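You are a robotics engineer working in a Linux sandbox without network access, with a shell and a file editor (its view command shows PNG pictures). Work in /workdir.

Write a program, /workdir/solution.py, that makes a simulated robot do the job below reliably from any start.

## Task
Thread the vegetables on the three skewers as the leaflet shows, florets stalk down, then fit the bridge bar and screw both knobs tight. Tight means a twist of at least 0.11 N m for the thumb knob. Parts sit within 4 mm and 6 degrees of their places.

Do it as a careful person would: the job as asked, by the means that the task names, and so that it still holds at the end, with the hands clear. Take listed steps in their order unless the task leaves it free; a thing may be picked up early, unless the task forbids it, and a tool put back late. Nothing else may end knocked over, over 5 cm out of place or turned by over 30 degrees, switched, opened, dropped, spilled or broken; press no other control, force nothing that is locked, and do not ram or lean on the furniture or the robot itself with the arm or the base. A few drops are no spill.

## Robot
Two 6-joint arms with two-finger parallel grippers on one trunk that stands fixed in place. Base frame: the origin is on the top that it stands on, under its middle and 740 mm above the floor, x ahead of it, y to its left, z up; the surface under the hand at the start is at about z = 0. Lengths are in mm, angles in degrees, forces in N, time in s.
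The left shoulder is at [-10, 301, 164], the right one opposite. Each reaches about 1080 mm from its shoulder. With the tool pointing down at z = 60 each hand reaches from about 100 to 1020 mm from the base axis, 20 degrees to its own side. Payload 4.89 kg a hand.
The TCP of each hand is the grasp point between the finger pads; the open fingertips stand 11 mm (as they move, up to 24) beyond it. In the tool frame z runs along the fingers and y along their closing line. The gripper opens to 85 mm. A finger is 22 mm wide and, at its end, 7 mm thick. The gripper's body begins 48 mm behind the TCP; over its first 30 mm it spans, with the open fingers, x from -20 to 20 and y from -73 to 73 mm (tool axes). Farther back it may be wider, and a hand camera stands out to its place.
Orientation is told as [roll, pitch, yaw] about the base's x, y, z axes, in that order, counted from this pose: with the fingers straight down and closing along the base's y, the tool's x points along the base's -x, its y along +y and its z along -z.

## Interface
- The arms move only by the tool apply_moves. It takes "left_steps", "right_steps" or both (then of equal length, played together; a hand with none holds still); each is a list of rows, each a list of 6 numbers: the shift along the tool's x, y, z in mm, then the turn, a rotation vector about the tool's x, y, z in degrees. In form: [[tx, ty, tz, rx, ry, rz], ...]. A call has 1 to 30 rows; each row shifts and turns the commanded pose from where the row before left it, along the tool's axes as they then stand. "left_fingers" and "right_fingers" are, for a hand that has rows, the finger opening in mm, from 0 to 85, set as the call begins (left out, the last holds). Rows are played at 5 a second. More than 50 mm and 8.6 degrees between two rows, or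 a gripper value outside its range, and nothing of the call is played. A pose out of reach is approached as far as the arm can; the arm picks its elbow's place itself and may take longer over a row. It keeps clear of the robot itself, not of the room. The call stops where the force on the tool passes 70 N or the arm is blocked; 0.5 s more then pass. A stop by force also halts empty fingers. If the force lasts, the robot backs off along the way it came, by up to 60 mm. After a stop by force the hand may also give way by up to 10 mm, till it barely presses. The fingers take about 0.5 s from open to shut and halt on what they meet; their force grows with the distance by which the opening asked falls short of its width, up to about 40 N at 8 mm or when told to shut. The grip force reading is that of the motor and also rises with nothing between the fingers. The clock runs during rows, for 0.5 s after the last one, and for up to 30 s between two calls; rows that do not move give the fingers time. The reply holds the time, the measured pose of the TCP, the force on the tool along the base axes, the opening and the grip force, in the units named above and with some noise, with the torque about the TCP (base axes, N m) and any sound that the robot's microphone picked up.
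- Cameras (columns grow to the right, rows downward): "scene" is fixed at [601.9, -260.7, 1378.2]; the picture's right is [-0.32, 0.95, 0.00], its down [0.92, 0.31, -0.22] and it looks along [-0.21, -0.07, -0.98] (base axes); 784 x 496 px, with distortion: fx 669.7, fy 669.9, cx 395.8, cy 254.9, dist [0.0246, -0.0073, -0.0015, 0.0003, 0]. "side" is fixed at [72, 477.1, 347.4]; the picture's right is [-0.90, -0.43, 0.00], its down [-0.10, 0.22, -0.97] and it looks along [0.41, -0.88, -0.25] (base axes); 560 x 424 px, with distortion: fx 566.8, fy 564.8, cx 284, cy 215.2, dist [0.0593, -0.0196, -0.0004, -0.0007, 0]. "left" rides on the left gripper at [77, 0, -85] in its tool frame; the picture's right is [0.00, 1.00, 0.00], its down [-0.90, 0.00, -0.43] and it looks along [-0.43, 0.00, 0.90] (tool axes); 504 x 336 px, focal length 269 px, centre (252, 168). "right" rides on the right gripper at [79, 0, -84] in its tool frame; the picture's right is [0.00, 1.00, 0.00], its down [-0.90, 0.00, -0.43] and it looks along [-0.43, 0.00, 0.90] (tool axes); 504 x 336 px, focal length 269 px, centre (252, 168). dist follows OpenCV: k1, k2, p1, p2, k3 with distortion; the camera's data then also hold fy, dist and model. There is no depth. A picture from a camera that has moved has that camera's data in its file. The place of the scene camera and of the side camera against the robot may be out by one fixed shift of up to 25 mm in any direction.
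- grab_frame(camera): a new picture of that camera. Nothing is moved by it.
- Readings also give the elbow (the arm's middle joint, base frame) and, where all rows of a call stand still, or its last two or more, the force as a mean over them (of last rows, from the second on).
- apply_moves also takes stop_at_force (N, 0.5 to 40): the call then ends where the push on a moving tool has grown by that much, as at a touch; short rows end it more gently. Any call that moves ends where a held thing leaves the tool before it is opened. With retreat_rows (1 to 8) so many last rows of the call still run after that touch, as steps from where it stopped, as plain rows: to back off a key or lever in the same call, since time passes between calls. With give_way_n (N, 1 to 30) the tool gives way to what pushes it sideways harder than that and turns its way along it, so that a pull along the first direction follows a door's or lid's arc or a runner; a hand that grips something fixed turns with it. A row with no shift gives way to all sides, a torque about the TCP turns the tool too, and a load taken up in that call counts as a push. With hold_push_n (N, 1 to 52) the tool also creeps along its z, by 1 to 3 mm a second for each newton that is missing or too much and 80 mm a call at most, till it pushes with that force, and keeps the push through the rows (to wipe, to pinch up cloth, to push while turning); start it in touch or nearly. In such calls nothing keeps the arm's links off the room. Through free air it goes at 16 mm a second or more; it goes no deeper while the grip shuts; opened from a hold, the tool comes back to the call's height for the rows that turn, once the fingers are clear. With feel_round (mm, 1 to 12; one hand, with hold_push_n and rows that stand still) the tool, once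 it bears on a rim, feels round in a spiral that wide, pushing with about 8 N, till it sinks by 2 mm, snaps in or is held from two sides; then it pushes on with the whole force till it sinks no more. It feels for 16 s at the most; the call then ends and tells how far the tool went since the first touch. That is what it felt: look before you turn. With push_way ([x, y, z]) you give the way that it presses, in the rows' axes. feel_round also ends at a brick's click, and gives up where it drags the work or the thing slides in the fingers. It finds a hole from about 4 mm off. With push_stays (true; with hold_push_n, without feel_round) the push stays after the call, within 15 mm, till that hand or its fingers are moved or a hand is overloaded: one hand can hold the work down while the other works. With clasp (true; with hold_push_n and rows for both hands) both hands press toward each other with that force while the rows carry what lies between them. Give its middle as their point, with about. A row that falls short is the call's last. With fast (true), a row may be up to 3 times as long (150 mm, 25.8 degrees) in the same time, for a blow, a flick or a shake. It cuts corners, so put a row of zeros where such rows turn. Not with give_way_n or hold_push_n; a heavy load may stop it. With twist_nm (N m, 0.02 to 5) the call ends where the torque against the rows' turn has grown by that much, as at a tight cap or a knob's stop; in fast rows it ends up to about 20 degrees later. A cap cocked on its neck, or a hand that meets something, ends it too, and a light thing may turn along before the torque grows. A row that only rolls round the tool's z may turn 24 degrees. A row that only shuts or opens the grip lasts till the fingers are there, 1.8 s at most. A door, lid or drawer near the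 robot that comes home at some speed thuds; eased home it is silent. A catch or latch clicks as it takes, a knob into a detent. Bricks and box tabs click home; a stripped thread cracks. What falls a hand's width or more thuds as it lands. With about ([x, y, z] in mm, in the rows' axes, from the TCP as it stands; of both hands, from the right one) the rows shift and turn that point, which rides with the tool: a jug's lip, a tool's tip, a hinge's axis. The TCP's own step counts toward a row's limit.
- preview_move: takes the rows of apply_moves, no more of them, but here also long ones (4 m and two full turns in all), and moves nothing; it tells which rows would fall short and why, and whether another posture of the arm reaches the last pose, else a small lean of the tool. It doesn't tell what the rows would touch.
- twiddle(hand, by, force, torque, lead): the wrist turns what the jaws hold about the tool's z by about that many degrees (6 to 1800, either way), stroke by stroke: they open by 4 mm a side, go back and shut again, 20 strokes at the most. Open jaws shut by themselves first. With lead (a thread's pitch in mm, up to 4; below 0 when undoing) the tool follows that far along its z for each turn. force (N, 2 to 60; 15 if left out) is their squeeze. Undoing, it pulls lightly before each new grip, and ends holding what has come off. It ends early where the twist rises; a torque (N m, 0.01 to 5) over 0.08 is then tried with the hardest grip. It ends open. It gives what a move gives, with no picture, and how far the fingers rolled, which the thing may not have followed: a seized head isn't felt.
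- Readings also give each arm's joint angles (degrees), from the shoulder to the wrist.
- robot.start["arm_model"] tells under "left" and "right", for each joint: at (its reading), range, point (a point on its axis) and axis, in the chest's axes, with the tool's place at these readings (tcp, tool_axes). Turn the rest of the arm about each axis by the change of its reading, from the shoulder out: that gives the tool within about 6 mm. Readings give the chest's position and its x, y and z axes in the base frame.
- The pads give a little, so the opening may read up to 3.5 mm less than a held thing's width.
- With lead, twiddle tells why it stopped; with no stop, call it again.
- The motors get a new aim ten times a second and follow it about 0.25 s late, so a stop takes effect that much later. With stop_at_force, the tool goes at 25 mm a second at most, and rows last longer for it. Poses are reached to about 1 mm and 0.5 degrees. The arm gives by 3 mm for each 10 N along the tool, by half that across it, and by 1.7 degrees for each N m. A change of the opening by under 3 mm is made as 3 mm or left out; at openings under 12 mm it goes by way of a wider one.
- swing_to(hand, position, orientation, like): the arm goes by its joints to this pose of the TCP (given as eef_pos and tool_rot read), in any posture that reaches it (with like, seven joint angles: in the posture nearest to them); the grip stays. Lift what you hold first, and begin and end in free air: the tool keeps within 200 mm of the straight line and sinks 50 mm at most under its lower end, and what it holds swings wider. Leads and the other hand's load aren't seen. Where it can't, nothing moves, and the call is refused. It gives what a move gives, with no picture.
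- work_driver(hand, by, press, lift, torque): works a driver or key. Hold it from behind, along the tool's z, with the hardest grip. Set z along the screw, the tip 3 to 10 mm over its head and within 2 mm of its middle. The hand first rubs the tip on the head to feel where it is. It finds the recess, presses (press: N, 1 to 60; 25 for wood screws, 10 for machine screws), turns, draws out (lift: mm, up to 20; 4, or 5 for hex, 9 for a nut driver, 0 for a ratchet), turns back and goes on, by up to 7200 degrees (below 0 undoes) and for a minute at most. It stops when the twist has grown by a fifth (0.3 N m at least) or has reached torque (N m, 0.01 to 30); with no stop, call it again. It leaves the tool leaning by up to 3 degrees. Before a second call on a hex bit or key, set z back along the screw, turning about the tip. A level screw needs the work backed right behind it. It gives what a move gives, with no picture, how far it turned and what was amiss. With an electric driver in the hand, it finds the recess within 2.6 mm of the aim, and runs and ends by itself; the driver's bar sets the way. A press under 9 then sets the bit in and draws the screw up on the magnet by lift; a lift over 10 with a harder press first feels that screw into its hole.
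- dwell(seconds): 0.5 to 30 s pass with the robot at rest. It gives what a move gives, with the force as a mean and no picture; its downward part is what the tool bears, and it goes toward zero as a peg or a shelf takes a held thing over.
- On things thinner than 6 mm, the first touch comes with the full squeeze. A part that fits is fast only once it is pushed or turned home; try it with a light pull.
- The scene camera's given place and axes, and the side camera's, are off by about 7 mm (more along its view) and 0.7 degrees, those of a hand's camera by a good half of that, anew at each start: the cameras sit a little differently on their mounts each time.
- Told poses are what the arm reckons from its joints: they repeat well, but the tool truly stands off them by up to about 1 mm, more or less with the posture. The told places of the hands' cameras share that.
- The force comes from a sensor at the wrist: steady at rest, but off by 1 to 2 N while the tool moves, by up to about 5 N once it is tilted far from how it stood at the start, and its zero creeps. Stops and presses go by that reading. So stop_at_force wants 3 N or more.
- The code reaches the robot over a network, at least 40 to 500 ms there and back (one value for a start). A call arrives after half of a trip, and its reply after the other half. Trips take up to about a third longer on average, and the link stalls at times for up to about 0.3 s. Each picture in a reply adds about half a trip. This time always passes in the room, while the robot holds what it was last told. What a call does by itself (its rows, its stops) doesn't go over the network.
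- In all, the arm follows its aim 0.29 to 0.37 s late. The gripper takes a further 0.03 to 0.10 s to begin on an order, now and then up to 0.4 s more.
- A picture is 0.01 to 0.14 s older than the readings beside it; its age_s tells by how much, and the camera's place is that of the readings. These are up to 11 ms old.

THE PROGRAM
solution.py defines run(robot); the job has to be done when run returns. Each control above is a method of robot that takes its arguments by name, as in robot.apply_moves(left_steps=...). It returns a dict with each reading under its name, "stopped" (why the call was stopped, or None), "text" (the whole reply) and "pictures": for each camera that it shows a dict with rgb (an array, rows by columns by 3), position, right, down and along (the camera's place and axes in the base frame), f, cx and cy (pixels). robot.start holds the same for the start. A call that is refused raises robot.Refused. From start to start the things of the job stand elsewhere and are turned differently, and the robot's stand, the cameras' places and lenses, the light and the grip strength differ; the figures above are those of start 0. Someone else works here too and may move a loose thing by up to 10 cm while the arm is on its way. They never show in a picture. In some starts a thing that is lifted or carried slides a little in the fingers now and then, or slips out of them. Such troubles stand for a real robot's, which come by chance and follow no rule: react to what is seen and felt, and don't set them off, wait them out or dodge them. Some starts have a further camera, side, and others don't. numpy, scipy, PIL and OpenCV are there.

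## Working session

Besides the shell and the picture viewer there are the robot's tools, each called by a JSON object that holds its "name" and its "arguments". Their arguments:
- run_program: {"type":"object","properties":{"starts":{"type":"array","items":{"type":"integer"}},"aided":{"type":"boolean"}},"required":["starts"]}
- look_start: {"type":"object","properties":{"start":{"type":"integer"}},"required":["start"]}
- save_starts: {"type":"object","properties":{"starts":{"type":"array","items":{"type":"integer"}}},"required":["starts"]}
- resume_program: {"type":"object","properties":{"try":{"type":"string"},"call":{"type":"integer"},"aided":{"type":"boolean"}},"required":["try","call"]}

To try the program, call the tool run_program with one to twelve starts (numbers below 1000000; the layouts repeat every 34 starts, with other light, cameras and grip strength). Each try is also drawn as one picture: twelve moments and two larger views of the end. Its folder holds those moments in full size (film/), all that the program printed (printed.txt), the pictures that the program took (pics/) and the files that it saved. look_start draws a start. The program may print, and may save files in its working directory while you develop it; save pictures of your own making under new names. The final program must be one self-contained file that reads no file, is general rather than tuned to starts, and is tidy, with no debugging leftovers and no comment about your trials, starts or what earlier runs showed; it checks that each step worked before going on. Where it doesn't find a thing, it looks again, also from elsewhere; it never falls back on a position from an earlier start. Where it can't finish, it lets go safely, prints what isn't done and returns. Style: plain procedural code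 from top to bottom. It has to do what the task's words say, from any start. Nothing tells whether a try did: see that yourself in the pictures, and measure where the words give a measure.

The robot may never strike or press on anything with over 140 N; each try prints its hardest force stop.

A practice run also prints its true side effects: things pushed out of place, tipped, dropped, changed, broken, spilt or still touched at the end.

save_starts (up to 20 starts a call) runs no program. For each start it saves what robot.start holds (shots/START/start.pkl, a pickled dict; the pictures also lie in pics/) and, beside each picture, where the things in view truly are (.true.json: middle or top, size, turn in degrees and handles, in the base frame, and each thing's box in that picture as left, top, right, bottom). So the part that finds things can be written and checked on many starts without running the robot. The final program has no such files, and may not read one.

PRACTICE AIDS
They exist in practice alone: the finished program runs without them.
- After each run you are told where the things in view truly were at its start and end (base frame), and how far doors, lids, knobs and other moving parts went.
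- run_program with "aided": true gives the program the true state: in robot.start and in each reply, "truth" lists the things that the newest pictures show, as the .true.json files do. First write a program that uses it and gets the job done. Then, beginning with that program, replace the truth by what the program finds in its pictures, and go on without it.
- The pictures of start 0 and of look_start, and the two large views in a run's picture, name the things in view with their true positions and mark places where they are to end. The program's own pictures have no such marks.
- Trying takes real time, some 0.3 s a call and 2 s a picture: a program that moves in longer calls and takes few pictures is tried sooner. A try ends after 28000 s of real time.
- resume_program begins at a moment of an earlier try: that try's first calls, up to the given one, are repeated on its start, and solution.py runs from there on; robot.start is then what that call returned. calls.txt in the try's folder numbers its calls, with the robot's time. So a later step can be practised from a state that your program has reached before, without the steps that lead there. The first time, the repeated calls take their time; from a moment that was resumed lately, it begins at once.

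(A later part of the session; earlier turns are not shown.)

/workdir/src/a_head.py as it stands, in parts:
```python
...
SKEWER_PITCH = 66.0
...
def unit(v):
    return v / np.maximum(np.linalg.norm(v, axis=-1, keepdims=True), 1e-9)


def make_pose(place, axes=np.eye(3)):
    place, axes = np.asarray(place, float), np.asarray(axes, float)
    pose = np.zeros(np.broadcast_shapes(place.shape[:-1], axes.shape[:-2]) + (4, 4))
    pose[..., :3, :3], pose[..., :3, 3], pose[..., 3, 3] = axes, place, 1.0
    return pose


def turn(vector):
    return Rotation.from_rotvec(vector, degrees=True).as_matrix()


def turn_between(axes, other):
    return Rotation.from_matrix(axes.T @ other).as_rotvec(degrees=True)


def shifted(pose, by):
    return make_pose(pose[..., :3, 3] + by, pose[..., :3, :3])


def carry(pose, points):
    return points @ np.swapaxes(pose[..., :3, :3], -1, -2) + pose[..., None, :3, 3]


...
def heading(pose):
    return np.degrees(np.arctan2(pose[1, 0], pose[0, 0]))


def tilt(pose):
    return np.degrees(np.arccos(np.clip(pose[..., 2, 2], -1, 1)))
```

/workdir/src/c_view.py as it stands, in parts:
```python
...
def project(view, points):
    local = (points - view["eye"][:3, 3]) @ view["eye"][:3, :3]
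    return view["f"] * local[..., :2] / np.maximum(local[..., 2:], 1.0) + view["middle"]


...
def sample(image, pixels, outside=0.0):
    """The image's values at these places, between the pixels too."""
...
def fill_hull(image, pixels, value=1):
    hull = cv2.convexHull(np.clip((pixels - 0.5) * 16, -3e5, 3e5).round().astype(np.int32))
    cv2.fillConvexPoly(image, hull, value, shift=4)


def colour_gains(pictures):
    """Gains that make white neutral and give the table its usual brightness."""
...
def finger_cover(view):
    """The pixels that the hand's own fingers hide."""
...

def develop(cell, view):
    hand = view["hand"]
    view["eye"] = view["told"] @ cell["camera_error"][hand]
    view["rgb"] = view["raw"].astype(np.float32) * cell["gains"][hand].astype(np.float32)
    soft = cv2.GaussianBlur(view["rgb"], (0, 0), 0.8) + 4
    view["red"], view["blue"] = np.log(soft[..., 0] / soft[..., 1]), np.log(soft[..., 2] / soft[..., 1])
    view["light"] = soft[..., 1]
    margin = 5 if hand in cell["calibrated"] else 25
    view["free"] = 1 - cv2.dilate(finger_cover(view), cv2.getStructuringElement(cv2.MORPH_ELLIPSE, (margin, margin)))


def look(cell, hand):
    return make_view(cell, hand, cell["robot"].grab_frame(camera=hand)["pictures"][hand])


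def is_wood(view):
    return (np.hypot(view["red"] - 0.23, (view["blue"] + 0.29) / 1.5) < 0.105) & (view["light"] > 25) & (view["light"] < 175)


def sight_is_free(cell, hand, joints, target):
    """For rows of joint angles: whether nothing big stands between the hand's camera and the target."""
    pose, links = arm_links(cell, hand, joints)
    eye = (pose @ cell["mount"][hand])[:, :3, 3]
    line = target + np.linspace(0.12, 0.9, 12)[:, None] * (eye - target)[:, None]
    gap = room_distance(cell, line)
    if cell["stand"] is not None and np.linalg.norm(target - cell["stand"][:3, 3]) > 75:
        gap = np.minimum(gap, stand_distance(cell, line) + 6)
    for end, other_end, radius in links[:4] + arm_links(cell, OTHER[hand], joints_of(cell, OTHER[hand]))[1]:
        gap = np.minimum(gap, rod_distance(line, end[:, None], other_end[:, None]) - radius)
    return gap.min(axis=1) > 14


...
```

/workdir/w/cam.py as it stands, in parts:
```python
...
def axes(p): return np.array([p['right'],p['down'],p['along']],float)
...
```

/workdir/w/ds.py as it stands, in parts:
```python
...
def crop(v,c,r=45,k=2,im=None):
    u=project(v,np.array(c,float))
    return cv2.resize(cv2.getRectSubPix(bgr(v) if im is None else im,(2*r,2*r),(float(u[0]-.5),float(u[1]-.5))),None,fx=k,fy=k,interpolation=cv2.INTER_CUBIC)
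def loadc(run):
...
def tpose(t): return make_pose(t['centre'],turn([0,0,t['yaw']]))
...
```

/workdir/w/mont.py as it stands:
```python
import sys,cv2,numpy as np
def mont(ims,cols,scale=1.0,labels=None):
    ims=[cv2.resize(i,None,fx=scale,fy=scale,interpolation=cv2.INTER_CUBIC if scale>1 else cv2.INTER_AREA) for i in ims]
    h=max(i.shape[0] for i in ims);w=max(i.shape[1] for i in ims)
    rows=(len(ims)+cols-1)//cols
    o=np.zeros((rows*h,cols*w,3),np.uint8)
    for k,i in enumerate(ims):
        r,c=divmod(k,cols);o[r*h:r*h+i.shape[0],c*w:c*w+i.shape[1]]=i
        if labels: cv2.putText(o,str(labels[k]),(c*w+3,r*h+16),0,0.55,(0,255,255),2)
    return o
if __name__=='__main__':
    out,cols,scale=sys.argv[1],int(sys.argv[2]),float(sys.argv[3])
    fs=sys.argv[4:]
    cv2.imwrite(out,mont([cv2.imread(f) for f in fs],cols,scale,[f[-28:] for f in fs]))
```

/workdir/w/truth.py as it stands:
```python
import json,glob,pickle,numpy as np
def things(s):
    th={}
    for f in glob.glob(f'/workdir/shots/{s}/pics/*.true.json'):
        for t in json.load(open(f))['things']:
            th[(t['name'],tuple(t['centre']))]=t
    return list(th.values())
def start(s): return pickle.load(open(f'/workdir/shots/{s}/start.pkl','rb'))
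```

View /workdir/w/a.png

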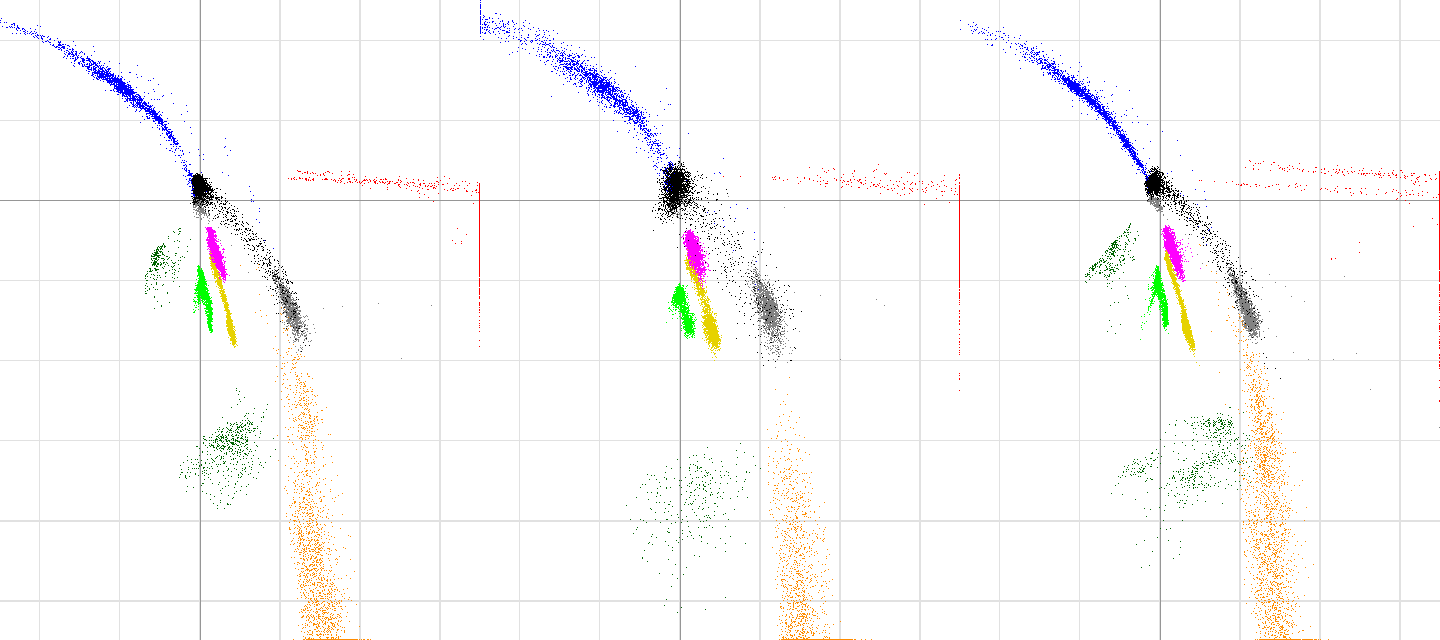

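```bash
cd /workdir; python - <<'E'
s=open('src/c_view.py').read()
a=s.index('def develop(');b=s.index('def look(')
s=s[:a]+'''def ramp(values, zero, one):
    return np.clip((values - zero) / (one - zero), 0, 1)


def colour_maps(rgb):
    """For each material, how much each pixel looks like it, from 0 to 1."""
    soft = cv2.GaussianBlur(rgb, (0, 0), 0.8) + 4
    red, blue, light = np.log(soft[..., 0] / soft[..., 1]), np.log(soft[..., 2] / soft[..., 1]), soft[..., 1]
    green = -red - 0.82 * blue
    plain = ramp(abs(green), 0.11, 0.06)
    maps = {"wood": plain * ramp(red, 0.08, 0.13) * ramp(light, 22, 32),
            "white": ramp(abs(green), 0.055, 0.03) * ramp(abs(red), 0.08, 0.05) * ramp(light, 60, 85),
            "tray": ramp(blue - red, 0.07, 0.16) * ramp(green, 0.3, 0.2) * ramp(green, -0.2, -0.12),
            "corn": ramp(red, 0.1, 0.17) * ramp(red, 0.6, 0.48) * ramp(green, 0.1, 0.2) * ramp(light, 32, 48),
            "pale": ramp(red, 0.17, 0.12) * ramp(green, 0.025, 0.06) * ramp(light, 45, 70),
            "peel": ramp(red, 0.22, 0.15) * ramp(green, 0.09, 0.17) * ramp(light, 85, 60),
            "pepper": ramp(green, -0.25, -0.55) * ramp(blue, -0.55, -0.4),
            "knob": ramp(light, 105, 75) * ramp(red, 0.15, 0.08) * ramp(blue - red, 0.2, 0.13) * ramp(green, 0.15, 0.09)}
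    maps["flesh"] = maps["pale"] * ramp(green, 0.09, 0.14) * ramp(red + 0.13 * blue, 0.015, -0.005)
    maps["floret"] = maps["pale"] * ramp(green, 0.17, 0.12)
    maps["knob"] = np.maximum(maps["knob"], ramp(light, 36, 26) * ramp(abs(green), 0.3, 0.2))
    return maps


def develop(cell, view):
    hand = view["hand"]
    view["eye"] = view["told"] @ cell["camera_error"][hand]
    gains = cell["gains"][hand].astype(np.float32)
    view["rgb"] = np.minimum(view["raw"] * gains, 255 * gains.min())
    view["maps"] = colour_maps(view["rgb"])
    margin = 5 if hand in cell["calibrated"] else 25
    view["free"] = 1 - cv2.dilate(finger_cover(view), cv2.getStructuringElement(cv2.MORPH_ELLIPSE, (margin, margin)))


'''+s[b:]
a=s.index('def is_wood(');b=s.index('def sight_is_free')
s=s[:a]+s[b:]
open('src/c_view.py','w').write(s)
E
cd w; cat >> ds.py <<'E'
COL={'wood':(40,80,120),'white':(230,230,230),'tray':(255,80,0),'corn':(0,160,255),'flesh':(0,255,0),'peel':(0,110,0),'pepper':(0,0,255),'floret':(255,0,255),'knob':(160,160,0)}
def cmap(M):
    o=sum(M[k][...,None]*np.array(c) for k,c in COL.items());return np.clip(o,0,255).astype('u1')
E
cat > t1.py <<'E'
from ds import *
from truth import *
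ims=[];lab=[]
for s in map(int,sys.argv[1:]):
    st=start(s);p=st['pictures']['right'];g=colour_gains([p]).astype('f4')
    rgb=np.minimum(p['rgb']*g,255*g.min())
    ims+=[np.clip(rgb[...,::-1],0,255).astype('u1'),cmap(colour_maps(rgb))];lab+=[f'{s} {g}','']
cv2.imwrite('a.png',mont(ims,4,0.95,lab))
E
python t1.py 1 2 4 5 7 8 9 10 11 13
```

```text
(no output)
```

View /workdir/w/a.png

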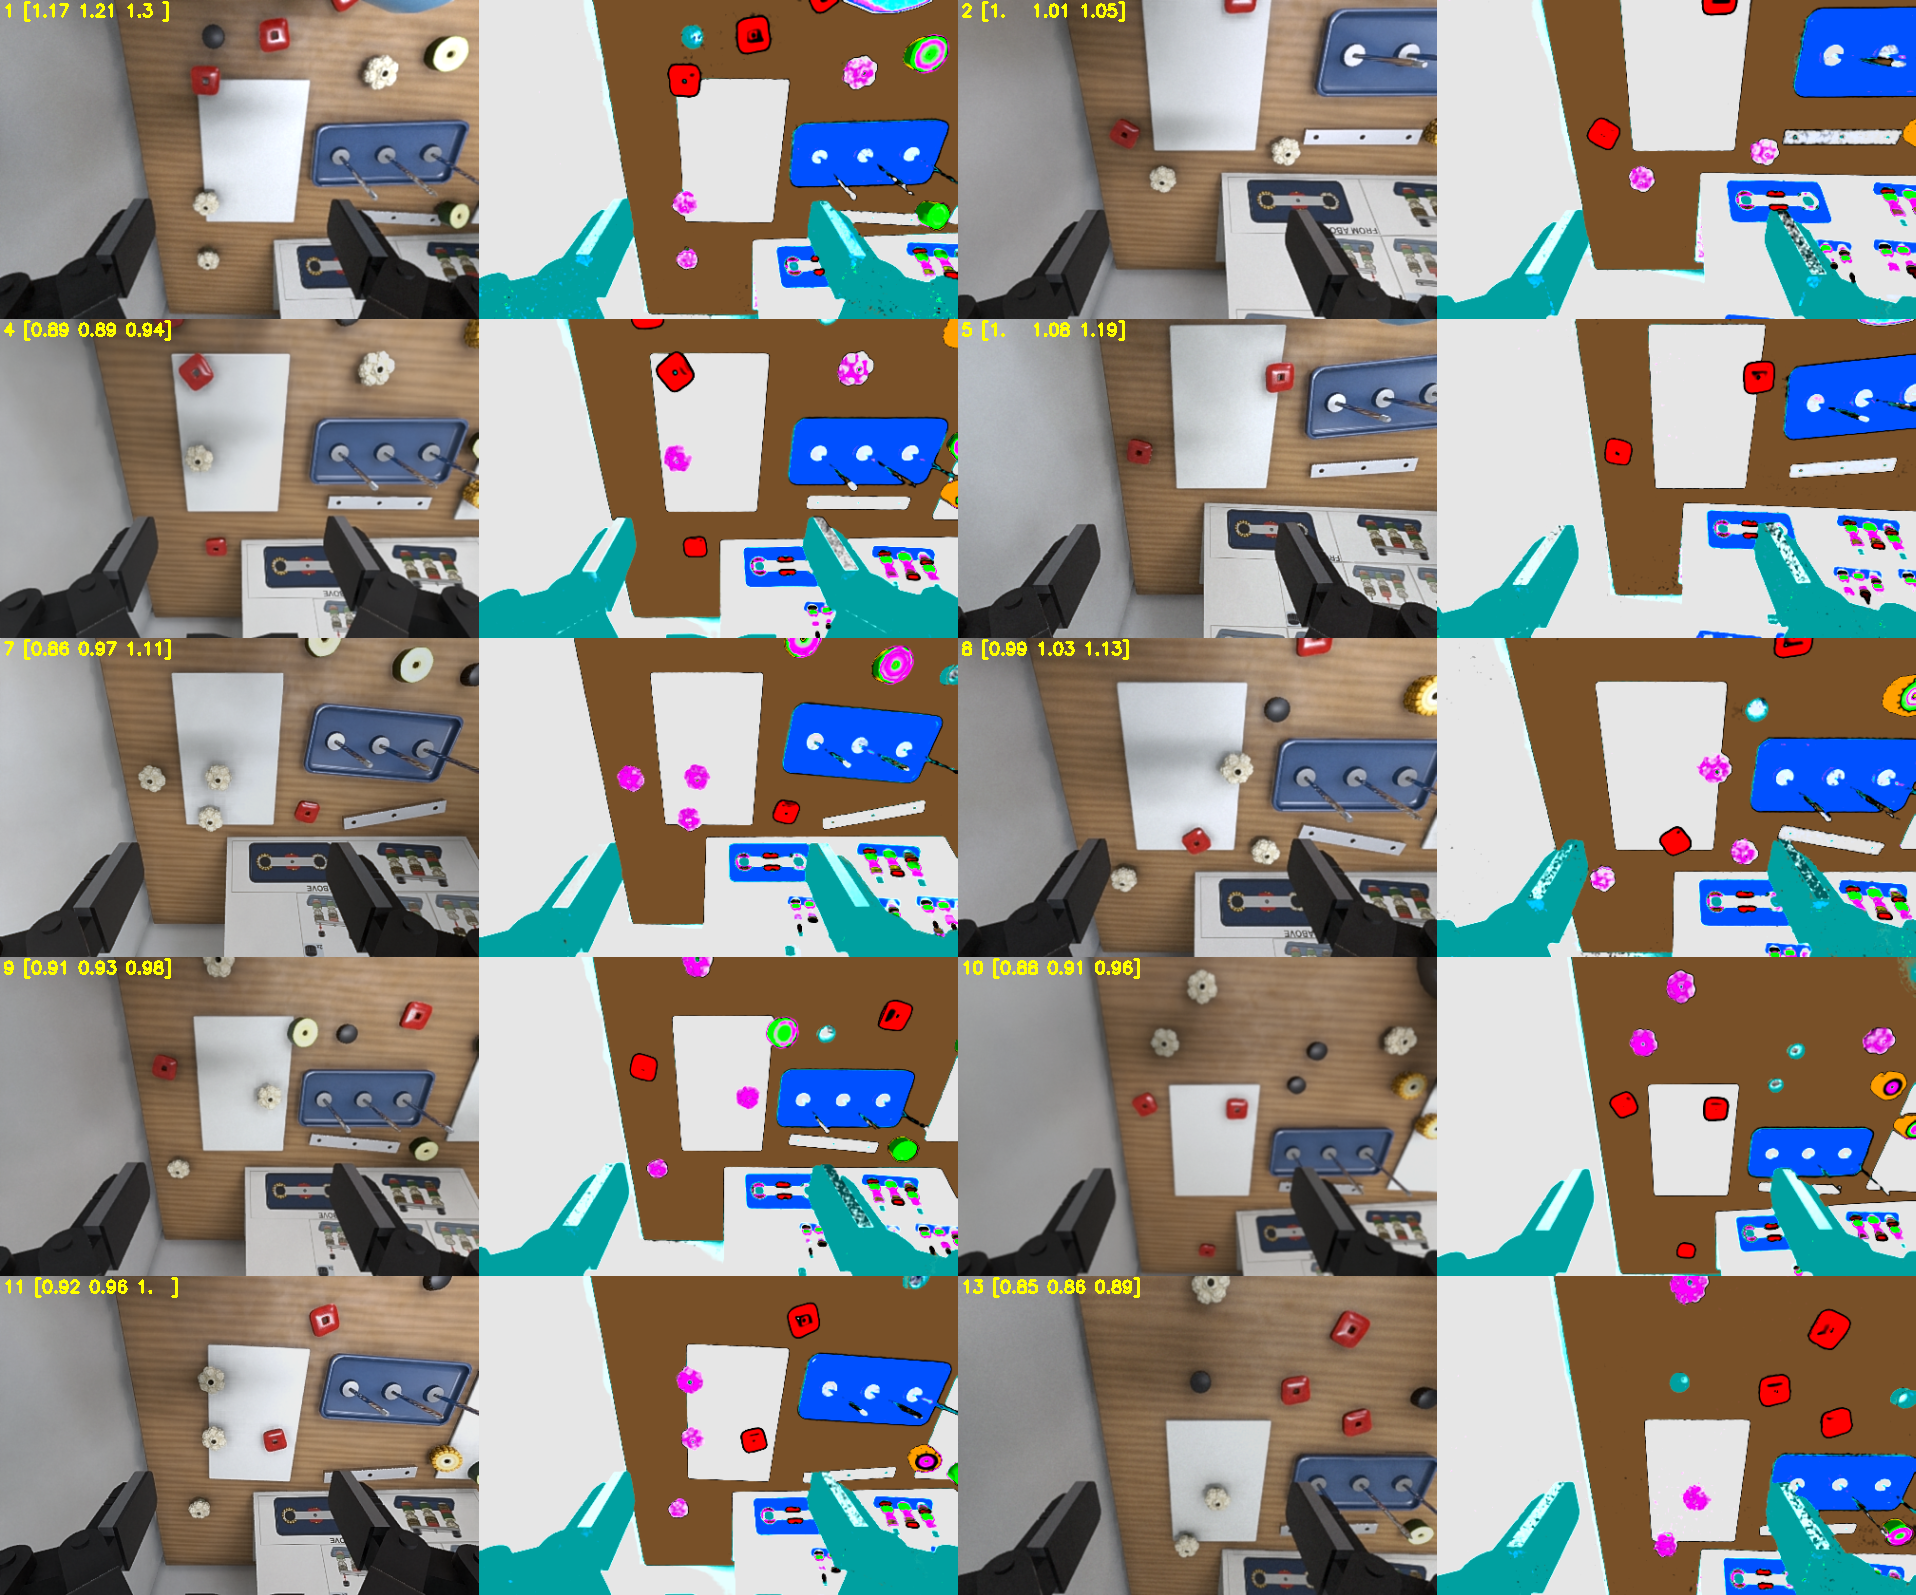

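```bash
cd /workdir/w; cat > t2.py <<'E'
from ds import *
from truth import *
def ring(r,z,n=40): a=np.arange(n)*2*np.pi/n; return np.c_[r*np.cos(a),r*np.sin(a),np.full(n,z)]
def hm(v,P,pts):
    m=np.zeros(v['raw'].shape[:2],'u1');fill_hull(m,project(v,carry(P,pts)));return m>0
D={'cour':[],'core':[],'corn':[]}
for r in ('006_start3','006_start6','006_start20'):
    cell,V,T=loadc(r)
    for v in V:
        soft=cv2.GaussianBlur(v['rgb'],(0,0),.8)+4;red=np.log(soft[...,0]/soft[...,1]);blue=np.log(soft[...,2]/soft[...,1])
        for t in T:
            n=t['name'][:4]
            if n in D and t['tilt']==0 and np.linalg.norm(t['centre']-v['eye'][:3,3])<450 and (t['centre']-v['eye'][:3,3])@v['eye'][:3,2]>50:
                P=tpose(t);z={'cour':10,'core':11,'corn':11}[n]
                m=hm(v,P,ring({'cour':16,'core':13,'corn':13}[n],z))&~hm(v,P,ring(7,z+(4 if n=='core' else 0)))&(v['free']>0)
                if m.sum()>100: D[n].append(np.c_[soft[...,1][m],red[m],blue[m]])
for n in D:
    d=np.vstack(D[n]);print(n)
    for lo in range(90,260,20):
        e=d[(d[:,0]>=lo)&(d[:,0]<lo+20)]
        if len(e)>200: print('  ',lo,len(e),np.percentile(e[:,1],[10,50,90]).round(3).tolist(),np.percentile(e[:,2],[10,50,90]).round(3).tolist())
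E
python t2.py
```

```text
cour
   110 3068 [-0.006, 0.007, 0.023] [-0.315, -0.26, -0.229]
   130 9466 [-0.007, 0.007, 0.023] [-0.304, -0.235, -0.207]
   150 13434 [-0.004, 0.007, 0.023] [-0.28, -0.217, -0.196]
   170 14911 [-0.009, 0.001, 0.015] [-0.268, -0.202, -0.175]
   190 16076 [-0.015, -0.003, 0.01] [-0.257, -0.198, -0.165]
   210 13898 [-0.016, -0.007, 0.004] [-0.236, -0.184, -0.137]
   230 2781 [-0.013, -0.002, -0.0] [-0.198, -0.153, -0.086]
core
   90 3331 [0.033, 0.047, 0.058] [-0.187, -0.16, -0.131]
   110 7302 [0.024, 0.038, 0.05] [-0.174, -0.142, -0.109]
   130 8389 [0.019, 0.032, 0.046] [-0.159, -0.127, -0.095]
   150 10005 [0.02, 0.033, 0.045] [-0.145, -0.115, -0.086]
   170 9301 [0.018, 0.029, 0.041] [-0.131, -0.102, -0.077]
   190 5386 [0.012, 0.024, 0.036] [-0.122, -0.093, -0.069]
   210 1441 [0.002, 0.015, 0.026] [-0.112, -0.082, -0.058]
corn
   90 1002 [0.066, 0.079, 0.09] [-0.36, -0.339, -0.293]
   110 5857 [0.041, 0.07, 0.083] [-0.349, -0.318, -0.207]
   130 6536 [0.033, 0.066, 0.08] [-0.332, -0.299, -0.177]
   150 8165 [0.039, 0.066, 0.079] [-0.318, -0.283, -0.175]
   170 6539 [0.024, 0.054, 0.074] [-0.297, -0.257, -0.151]
   190 4048 [0.013, 0.035, 0.059] [-0.284, -0.23, -0.133]
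   210 3808 [-0.003, 0.015, 0.038] [-0.277, -0.192, -0.098]
```

```bash
cd /workdir; python - <<'E'
s=open('src/c_view.py').read()
s=s.replace('''    red, blue, light = np.log(soft[..., 0] / soft[..., 1]), np.log(soft[..., 2] / soft[..., 1]), soft[..., 1]
''','''    light = soft[..., 1]
    red, blue = [np.log(soft[..., k] / light) * (1 + 0.55 * ramp(light, 130, 235)) for k in (0, 2)]
''')
s=s.replace('''    maps["flesh"] = maps["pale"] * ramp(green, 0.09, 0.14) * ramp(red + 0.13 * blue, 0.015, -0.005)
    maps["floret"] = maps["pale"] * ramp(green, 0.17, 0.12)
    maps["knob"] = np.maximum(maps["knob"], ramp(light, 36, 26) * ramp(abs(green), 0.3, 0.2))
''','''    maps["flesh"] = maps["pale"] * ramp(green, 0.11, 0.16)
    maps["courgette"] = np.maximum(maps["peel"], maps["flesh"] * ramp(red + 0.13 * blue, 0.025, 0.005))
    maps["floret"] = maps["pale"] * ramp(green, 0.17, 0.12)
    maps["knob"] = np.maximum(maps["knob"], ramp(light, 45, 30) * ramp(abs(green), 0.25, 0.15))
    maps["metal"] = ramp(abs(green), 0.1, 0.05) * ramp(abs(red), 0.12, 0.07) * ramp(light, 35, 55)
''')
s=s.replace('''    view["maps"] = colour_maps(view["rgb"])
''','''    view["maps"] = colour_maps(view["rgb"])
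    view["tone"] = np.sqrt(cv2.GaussianBlur(view["rgb"], (0, 0), 0.6))
''')
open('src/c_view.py','w').write(s)
E
cat > src/e_fit.py <<'E'
# ---------------------------------------------------------------- fitting a shape to its edges in the pictures

def rings(*levels, x=0.0, half=(0.0, 0.0)):
    """Points on circles (radius, z) round the z axis; with half, on rectangles with corners that round."""
    angle = (np.arange(32) + 0.5) * np.pi / 16
    way = np.c_[np.cos(angle), np.sin(angle)]
    return np.vstack([np.c_[radius * way + np.sign(way) * half + [x, 0], np.full(32, z)] for radius, z in levels])


def both_faces(radius, z, material, role, **shape):
    return [(rings((radius, side * z), **shape), material, role) for side in (1, -1)]


# Each shape is a list of convex pieces: their points, their material, and what they are.
SHAPE = {
    "corn": [(rings((19.6, -11), (20.8, -8), (20.8, 8), (19.6, 11)), "corn", "body")]
    + both_faces(15.3, 11, "pale", "face") + both_faces(3.7, 11, "pale", "hole"),
    "courgette": [(rings((19.5, -10), (19.5, 10)), "courgette", "body")]
    + both_faces(19.0, 10, "flesh", "face") + both_faces(3.7, 10, "pale", "hole"),
    "pepper": [(rings((5.5, -6), (7.5, -3), (7.5, 2), (4.5, 6), half=(10.3, 10.3)), "pepper", "body")]
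    + both_faces(0.8, 6, "pepper", "hole", half=(2.7, 2.7)),
    "floret": [(rings((14, -6), (18, -3), (19.3, 2), (18, 7), (14, 12), (7, 15.5)), "floret", "body"),
               (rings((10.5, -16), (11.5, -8)), "pale", "body"), (rings((3.9, 15.5)), "pale", "hole"),
               (rings((3.9, -16)), "pale", "hole"), (rings((10.5, -16)), "flesh", "face")],
    "knob": [(rings((13.3, -8.5), (13.3, 7), (9, 8.5)), "knob", "body")],
    "bar": [(rings((0.1, -5), (0.1, 5), half=(81.9, 10.9)), "metal", "body")]
    + [hole for x in (-SKEWER_PITCH, 0, SKEWER_PITCH) for hole in both_faces(3.9, 5, "metal", "hole", x=x)],
    "stand": [(rings((14, 14), half=(91, 36)), "tray", "body")]}


def contours(kind, pose, view):
    """Where the shape's edges should show: points on them, their outward directions, material and role."""
    found, hulls = [], []
    eye = (view["eye"][:3, 3] - pose[:3, 3]) @ pose[:3, :3]
    for points, material, role in SHAPE[kind]:
        if role != "body" and unit(eye - points.mean(0))[2] * np.sign(points[0, 2]) < 0.3:
            continue
        points = carry(pose, points)
        pixels = project(view, points).astype(np.float32)
        order = cv2.convexHull(pixels, returnPoints=False)[:, 0]
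        sides = pixels[np.roll(order, -1)] - pixels[order]
        run = np.r_[0, np.cumsum(np.linalg.norm(sides, axis=1) + 1e-6)]
        count = int(np.clip(run[-1] / 4, 12, 140))
        marks = (np.arange(count) + 0.5) * run[-1] / count
        side = np.searchsorted(run, marks) - 1
        share = ((marks - run[side]) / np.diff(run)[side])[:, None]
        points = (1 - share) * points[order[side]] + share * points[np.roll(order, -1)[side]]
        found.append((points, unit(sides[side] @ [[0, -1], [1, 0]]), material, role))
        hulls.append(pixels[order] if role == "body" else None)
    for number, (points, outward, material, role) in enumerate(found):
        pixels = project(view, points)
        shown = np.min([sample(view["free"].astype(np.float32), pixels + step * outward) for step in (-3, 3)], axis=0) > 0.9
        for other, hull in enumerate(hulls):
            if role == "body" and hull is not None and other != number:
                shown &= [cv2.pointPolygonTest(hull, pixel, False) < 0 for pixel in (pixels + 2 * outward).tolist()]
        if shown.any():
            yield points[shown], outward[shown], material, role


def nearest_edges(view, pixels, outward, material, role, reach):
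    """How far out from these pixels the material's edge truly lies, and how plain it is there, from 0 to 1."""
    steps = np.arange(-2 * reach - 5, 2 * reach + 6) / 2
    line = pixels[:, None] + steps[:, None] * outward[:, None]
    tone, inside = sample(view["tone"], line), sample(view["maps"][material], line)
    rise = tone[:, 7:-3] - tone[:, 3:-7]
    if role == "hole":
        strength = np.maximum(rise.sum(-1), 0) / 1.7 * (0.3 + 0.7 * inside[:, 10:])
    else:
        strength = np.linalg.norm(rise, axis=-1) * np.maximum(inside[:, :-10] - 0.85 * inside[:, 10:], 0)
    steps = steps[5:-5]
    best = np.argmax(strength / (1 + (steps / reach) ** 2), axis=1)
    peak = strength[np.arange(len(best)), best]
    near = np.maximum(strength - 0.6 * peak[:, None], 0) * (abs(steps - steps[best][:, None]) <= 1.5) + 1e-9
    return near @ steps / near.sum(1), ramp(peak, 0.1, 0.7)


def fit_shape(kind, pose, views, slack, reaches=(12, 8, 5, 4, 3, 3), slack_axes=np.eye(3)):
    """Moves the shape from this pose till its edges lie on those in the views. slack tells how far it may be
    off along and about the axes. Returns the pose and, for each role, the share of edges that agree."""
    first = pose
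    stiff = np.diag(1 / np.asarray(slack, float)) @ np.kron(np.eye(2), slack_axes.T)
    for reach in reaches:
        slopes, offsets, weights, roles = [np.zeros((0, 6))], [[]], [[]], []
        for view in views:
            for points, outward, material, role in contours(kind, pose, view):
                pixels = project(view, points)
                offset, plain = nearest_edges(view, pixels, outward, material, role, reach)
                slope = np.stack([np.sum((project(view, points + 0.1 * axis) - pixels) * outward, 1) * 10 for axis in np.eye(3)], 1)
                slopes.append(np.c_[slope, np.radians(np.cross(points - pose[:3, 3], slope))])
                offsets.append(offset)
                weights.append(plain)
                roles += [role] * len(points)
        slopes, offsets, weights, roles = np.vstack(slopes), np.hstack(offsets), np.hstack(weights), np.array(roles)
        strayed = np.r_[pose[:3, 3] - first[:3, 3], turn_between(first[:3, :3].T, pose[:3, :3].T) * -1]
        strayed[3:] = Rotation.from_matrix(pose[:3, :3] @ first[:3, :3].T).as_rotvec(degrees=True)
        change = np.zeros(6)
        for _ in range(4):
            trust = 0.4 * weights / (1 + ((offsets - slopes @ change) / (reach / 3)) ** 2)
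            change = np.linalg.solve((slopes.T * trust) @ slopes + stiff.T @ stiff,
                                     (slopes.T * trust) @ offsets - stiff.T @ stiff @ strayed)
        pose = make_pose(pose[:3, 3] + change[:3], turn(change[3:]) @ pose[:3, :3])
    agree = weights / (1 + ((offsets - slopes @ change) / 1.5) ** 4)
    scores = {role: float(agree[roles == role].mean()) for role in set(roles)}
    scores["all"] = float(agree.sum() / (len(agree) + 3))
    return pose, scores


E
python - <<'E'
s=open('/workdir/src/e_fit.py').read()
s=s.replace('''        strayed = np.r_[pose[:3, 3] - first[:3, 3], turn_between(first[:3, :3].T, pose[:3, :3].T) * -1]
        strayed[3:] = Rotation.from_matrix(pose[:3, :3] @ first[:3, :3].T).as_rotvec(degrees=True)
''','''        strayed = np.r_[pose[:3, 3] - first[:3, 3], turn_between(pose[:3, :3].T, first[:3, :3].T)]
''')
open('/workdir/src/e_fit.py','w').write(s)
E
cd w; cat >> ds.py <<'E'
KIND={'corn':'corn','pepp':'pepper','cour':'courgette','core':'floret','thum':'knob','brid':'bar','roas':'stand'}
def overlay(v,kind,P,r=45,k=3,reach=3,c=None):
    c=P[:3,3] if c is None else c
    u=project(v,np.array(c,float));im=crop(v,c,r,k)
    for pts,out,mat,role in contours(kind,P,v):
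        px=project(v,pts);off,pl=nearest_edges(v,px,out,mat,role,reach)
        for p,e,w in zip(px,px+out*off[:,None],pl):
            q=((p-u+r)*k).astype(int);cv2.circle(im,tuple(q.tolist()),1,(0,255,255),-1)
            q=((e-u+r)*k).astype(int)
            if w>.3: cv2.circle(im,tuple(q.tolist()),1,(255,0,0),-1)
    return im
def fs(s): return ' '.join('%s%.2f'%(k[0],s[k]) for k in sorted(s))
E
cat > t1.py <<'E'
from ds import *
import time
ims={k:[] for k in SHAPE}
for r in ('006_start3','006_start6','006_start20'):
    cell,V,T=loadc(r)
    for t in T:
        kind=KIND[t['name'][:4]];vs=[v for v in V if v.get('truth')==t]
        if not vs: continue
        P=shifted(tpose(t),[3,-3,2]);t0=time.time()
        Q,s=fit_shape(kind,P,vs,[20,20,10,20,20,20])
        print(r[-2:],kind.ljust(9),Q[:3,3]-t['centre'],'tilt %.1f/%d'%(tilt(Q),t['tilt']),'yaw %.1f'%((heading(Q)-t['yaw']+180)%360-180),fs(s),'%.2fs'%(time.time()-t0))
        if kind!='bar': ims[kind].append(overlay(vs[0],kind,Q,42,2.6))
o=[]
for k in ims: 
    if ims[k]: o+=(ims[k]*2)[:8]
cv2.imwrite('a.png',mont(o,8))
E
python t1.py | sort -k2,2 -s
```

```text
t3 bar       [0.72 0.72 3.13] tilt 14.1/0 yaw 0.4 a0.72 b0.77 h0.57 0.04s
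t6 bar       [0.66 0.01 0.26] tilt 5.8/0 yaw -0.3 a0.68 b0.59 h0.97 0.04s
20 bar       [ 0.75 -0.58  0.48] tilt 3.7/0 yaw -0.1 a0.80 b0.78 h0.89 0.04s
t3 corn      [0.34 0.26 1.32] tilt 0.4/0 yaw -2.4 a0.85 b0.87 f0.92 h0.73 0.05s
t3 corn      [0.52 0.18 0.85] tilt 2.7/0 yaw -9.6 a0.85 b0.78 f0.96 h0.91 0.03s
t6 corn      [-0.74  0.1  -0.07] tilt 1.0/0 yaw -1.6 a0.90 b0.91 f0.93 h0.89 0.03s
t6 corn      [-0.3   0.47  0.01] tilt 1.7/0 yaw -4.3 a0.86 b0.87 f0.89 h0.83 0.03s
t6 corn      [-0.23 -0.21 -0.91] tilt 19.9/22 yaw -15.1 a0.89 b0.87 f0.98 h0.87 0.03s
20 corn      [-0.13 -0.13  1.67] tilt 3.1/0 yaw 2.5 a0.86 b0.84 f0.93 h0.87 0.03s
20 corn      [ 0.74 -0.35  1.41] tilt 3.6/0 yaw 0.3 a0.86 b0.83 f0.93 h0.87 0.03s
20 corn      [-0.62 -0.79  2.02] tilt 17.7/20 yaw 8.0 a0.87 b0.87 f0.94 h0.81 0.03s
t3 courgette [-0.05  0.57  1.35] tilt 3.6/0 yaw -2.2 a0.74 b0.87 f0.61 h0.71 0.04s
t3 courgette [ 0.08 -0.01  1.4 ] tilt 2.9/0 yaw 10.1 a0.79 b0.93 f0.67 h0.79 0.03s
t3 courgette [0.3  0.31 0.49] tilt 2.6/0 yaw -2.6 a0.78 b0.83 f0.71 h0.92 0.03s
t6 courgette [-0.24  0.13 -0.96] tilt 17.7/21 yaw 1.8 a0.89 b0.95 f0.87 h0.86 0.03s
t6 courgette [ 0.41  0.34 -0.09] tilt 2.1/0 yaw 3.0 a0.86 b0.93 f0.81 h0.86 0.03s
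20 courgette [-0.05 -0.49  2.39] tilt 1.8/0 yaw -3.4 a0.78 b0.92 f0.66 h0.75 0.03s
20 courgette [-0.57 -0.95  1.83] tilt 2.9/0 yaw -1.8 a0.85 b0.93 f0.78 h0.89 0.03s
20 courgette [ 0.28 -0.51  1.15] tilt 2.5/0 yaw -1.7 a0.85 b0.87 f0.82 h0.93 0.03s
t3 floret    [ 3.47 -1.7  -1.69] tilt 20.1/56 yaw -7.6 a0.38 b0.41 h0.29 0.03s
t3 floret    [0.19 0.46 1.94] tilt 2.3/0 yaw 5.3 a0.60 b0.55 h0.86 0.03s
t3 floret    [1.51 0.93 2.15] tilt 4.6/0 yaw 8.8 a0.55 b0.51 h0.77 0.03s
t6 floret    [ 0.8  -0.86 -6.16] tilt 8.1/56 yaw -7.0 a0.40 b0.40 h0.46 0.03s
t6 floret    [1.41 1.08 1.12] tilt 12.7/56 yaw 4.0 a0.37 b0.34 h0.52 0.03s
t6 floret    [0.79 0.04 0.75] tilt 2.3/0 yaw -7.5 a0.70 b0.65 h0.96 0.02s
20 floret    [ 1.21 -0.16  0.13] tilt 1.3/0 yaw -4.3 a0.65 b0.62 h0.83 0.02s
20 floret    [ 1.16 -1.3  -0.02] tilt 0.9/0 yaw -1.7 a0.69 b0.65 h0.88 0.02s
20 floret    [ 0.96 -0.6  -0.05] tilt 1.2/0 yaw -26.4 a0.68 b0.65 h0.88 0.02s
t3 knob      [0.48 0.09 0.12] tilt 2.2/0 yaw 3.6 a0.92 b0.97 0.01s
t3 knob      [ 0.69 -0.12  1.01] tilt 2.3/0 yaw 2.2 a0.91 b0.95 0.01s
t6 knob      [ 0.29  0.03 -0.04] tilt 1.6/0 yaw 3.7 a0.85 b0.89 0.01s
t6 knob      [ 0.33  0.09 -0.39] tilt 1.0/0 yaw -6.0 a0.91 b0.95 0.01s
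20 knob      [ 1.25 -0.55 -0.89] tilt 0.8/0 yaw -6.6 a0.95 b0.99 0.01s
20 knob      [ 1.12 -0.5  -0.82] tilt 1.4/0 yaw -2.6 a0.92 b0.96 0.01s
t3 pepper    [0.6  0.57 0.73] tilt 2.4/0 yaw 0.6 a0.90 b0.94 h0.86 0.02s
t3 pepper    [0.69 0.63 0.96] tilt 2.6/0 yaw -0.5 a0.87 b0.91 h0.83 0.02s
t3 pepper    [ 0.68 -0.18  0.78] tilt 17.2/19 yaw 0.3 a0.85 b0.90 h0.80 0.02s
t6 pepper    [-0.63  0.19  1.33] tilt 8.2/0 yaw 1.0 a0.83 b0.91 h0.62 0.02s
t6 pepper    [ 0.15  0.38 -0.74] tilt 3.1/0 yaw 0.9 a0.89 b0.91 h0.95 0.02s
t6 pepper    [-0.09  0.52 -0.04] tilt 4.0/0 yaw 0.2 a0.86 b0.89 h0.82 0.03s
20 pepper    [ 1.04 -0.78 -0.24] tilt 6.2/0 yaw -0.2 a0.85 b0.89 h0.81 0.02s
20 pepper    [ 1.09 -0.89  0.44] tilt 0.8/0 yaw 0.5 a0.82 b0.89 h0.66 0.02s
20 pepper    [ 1.4  -0.77  0.3 ] tilt 3.5/0 yaw -0.5 a0.89 b0.94 h0.79 0.02s
```

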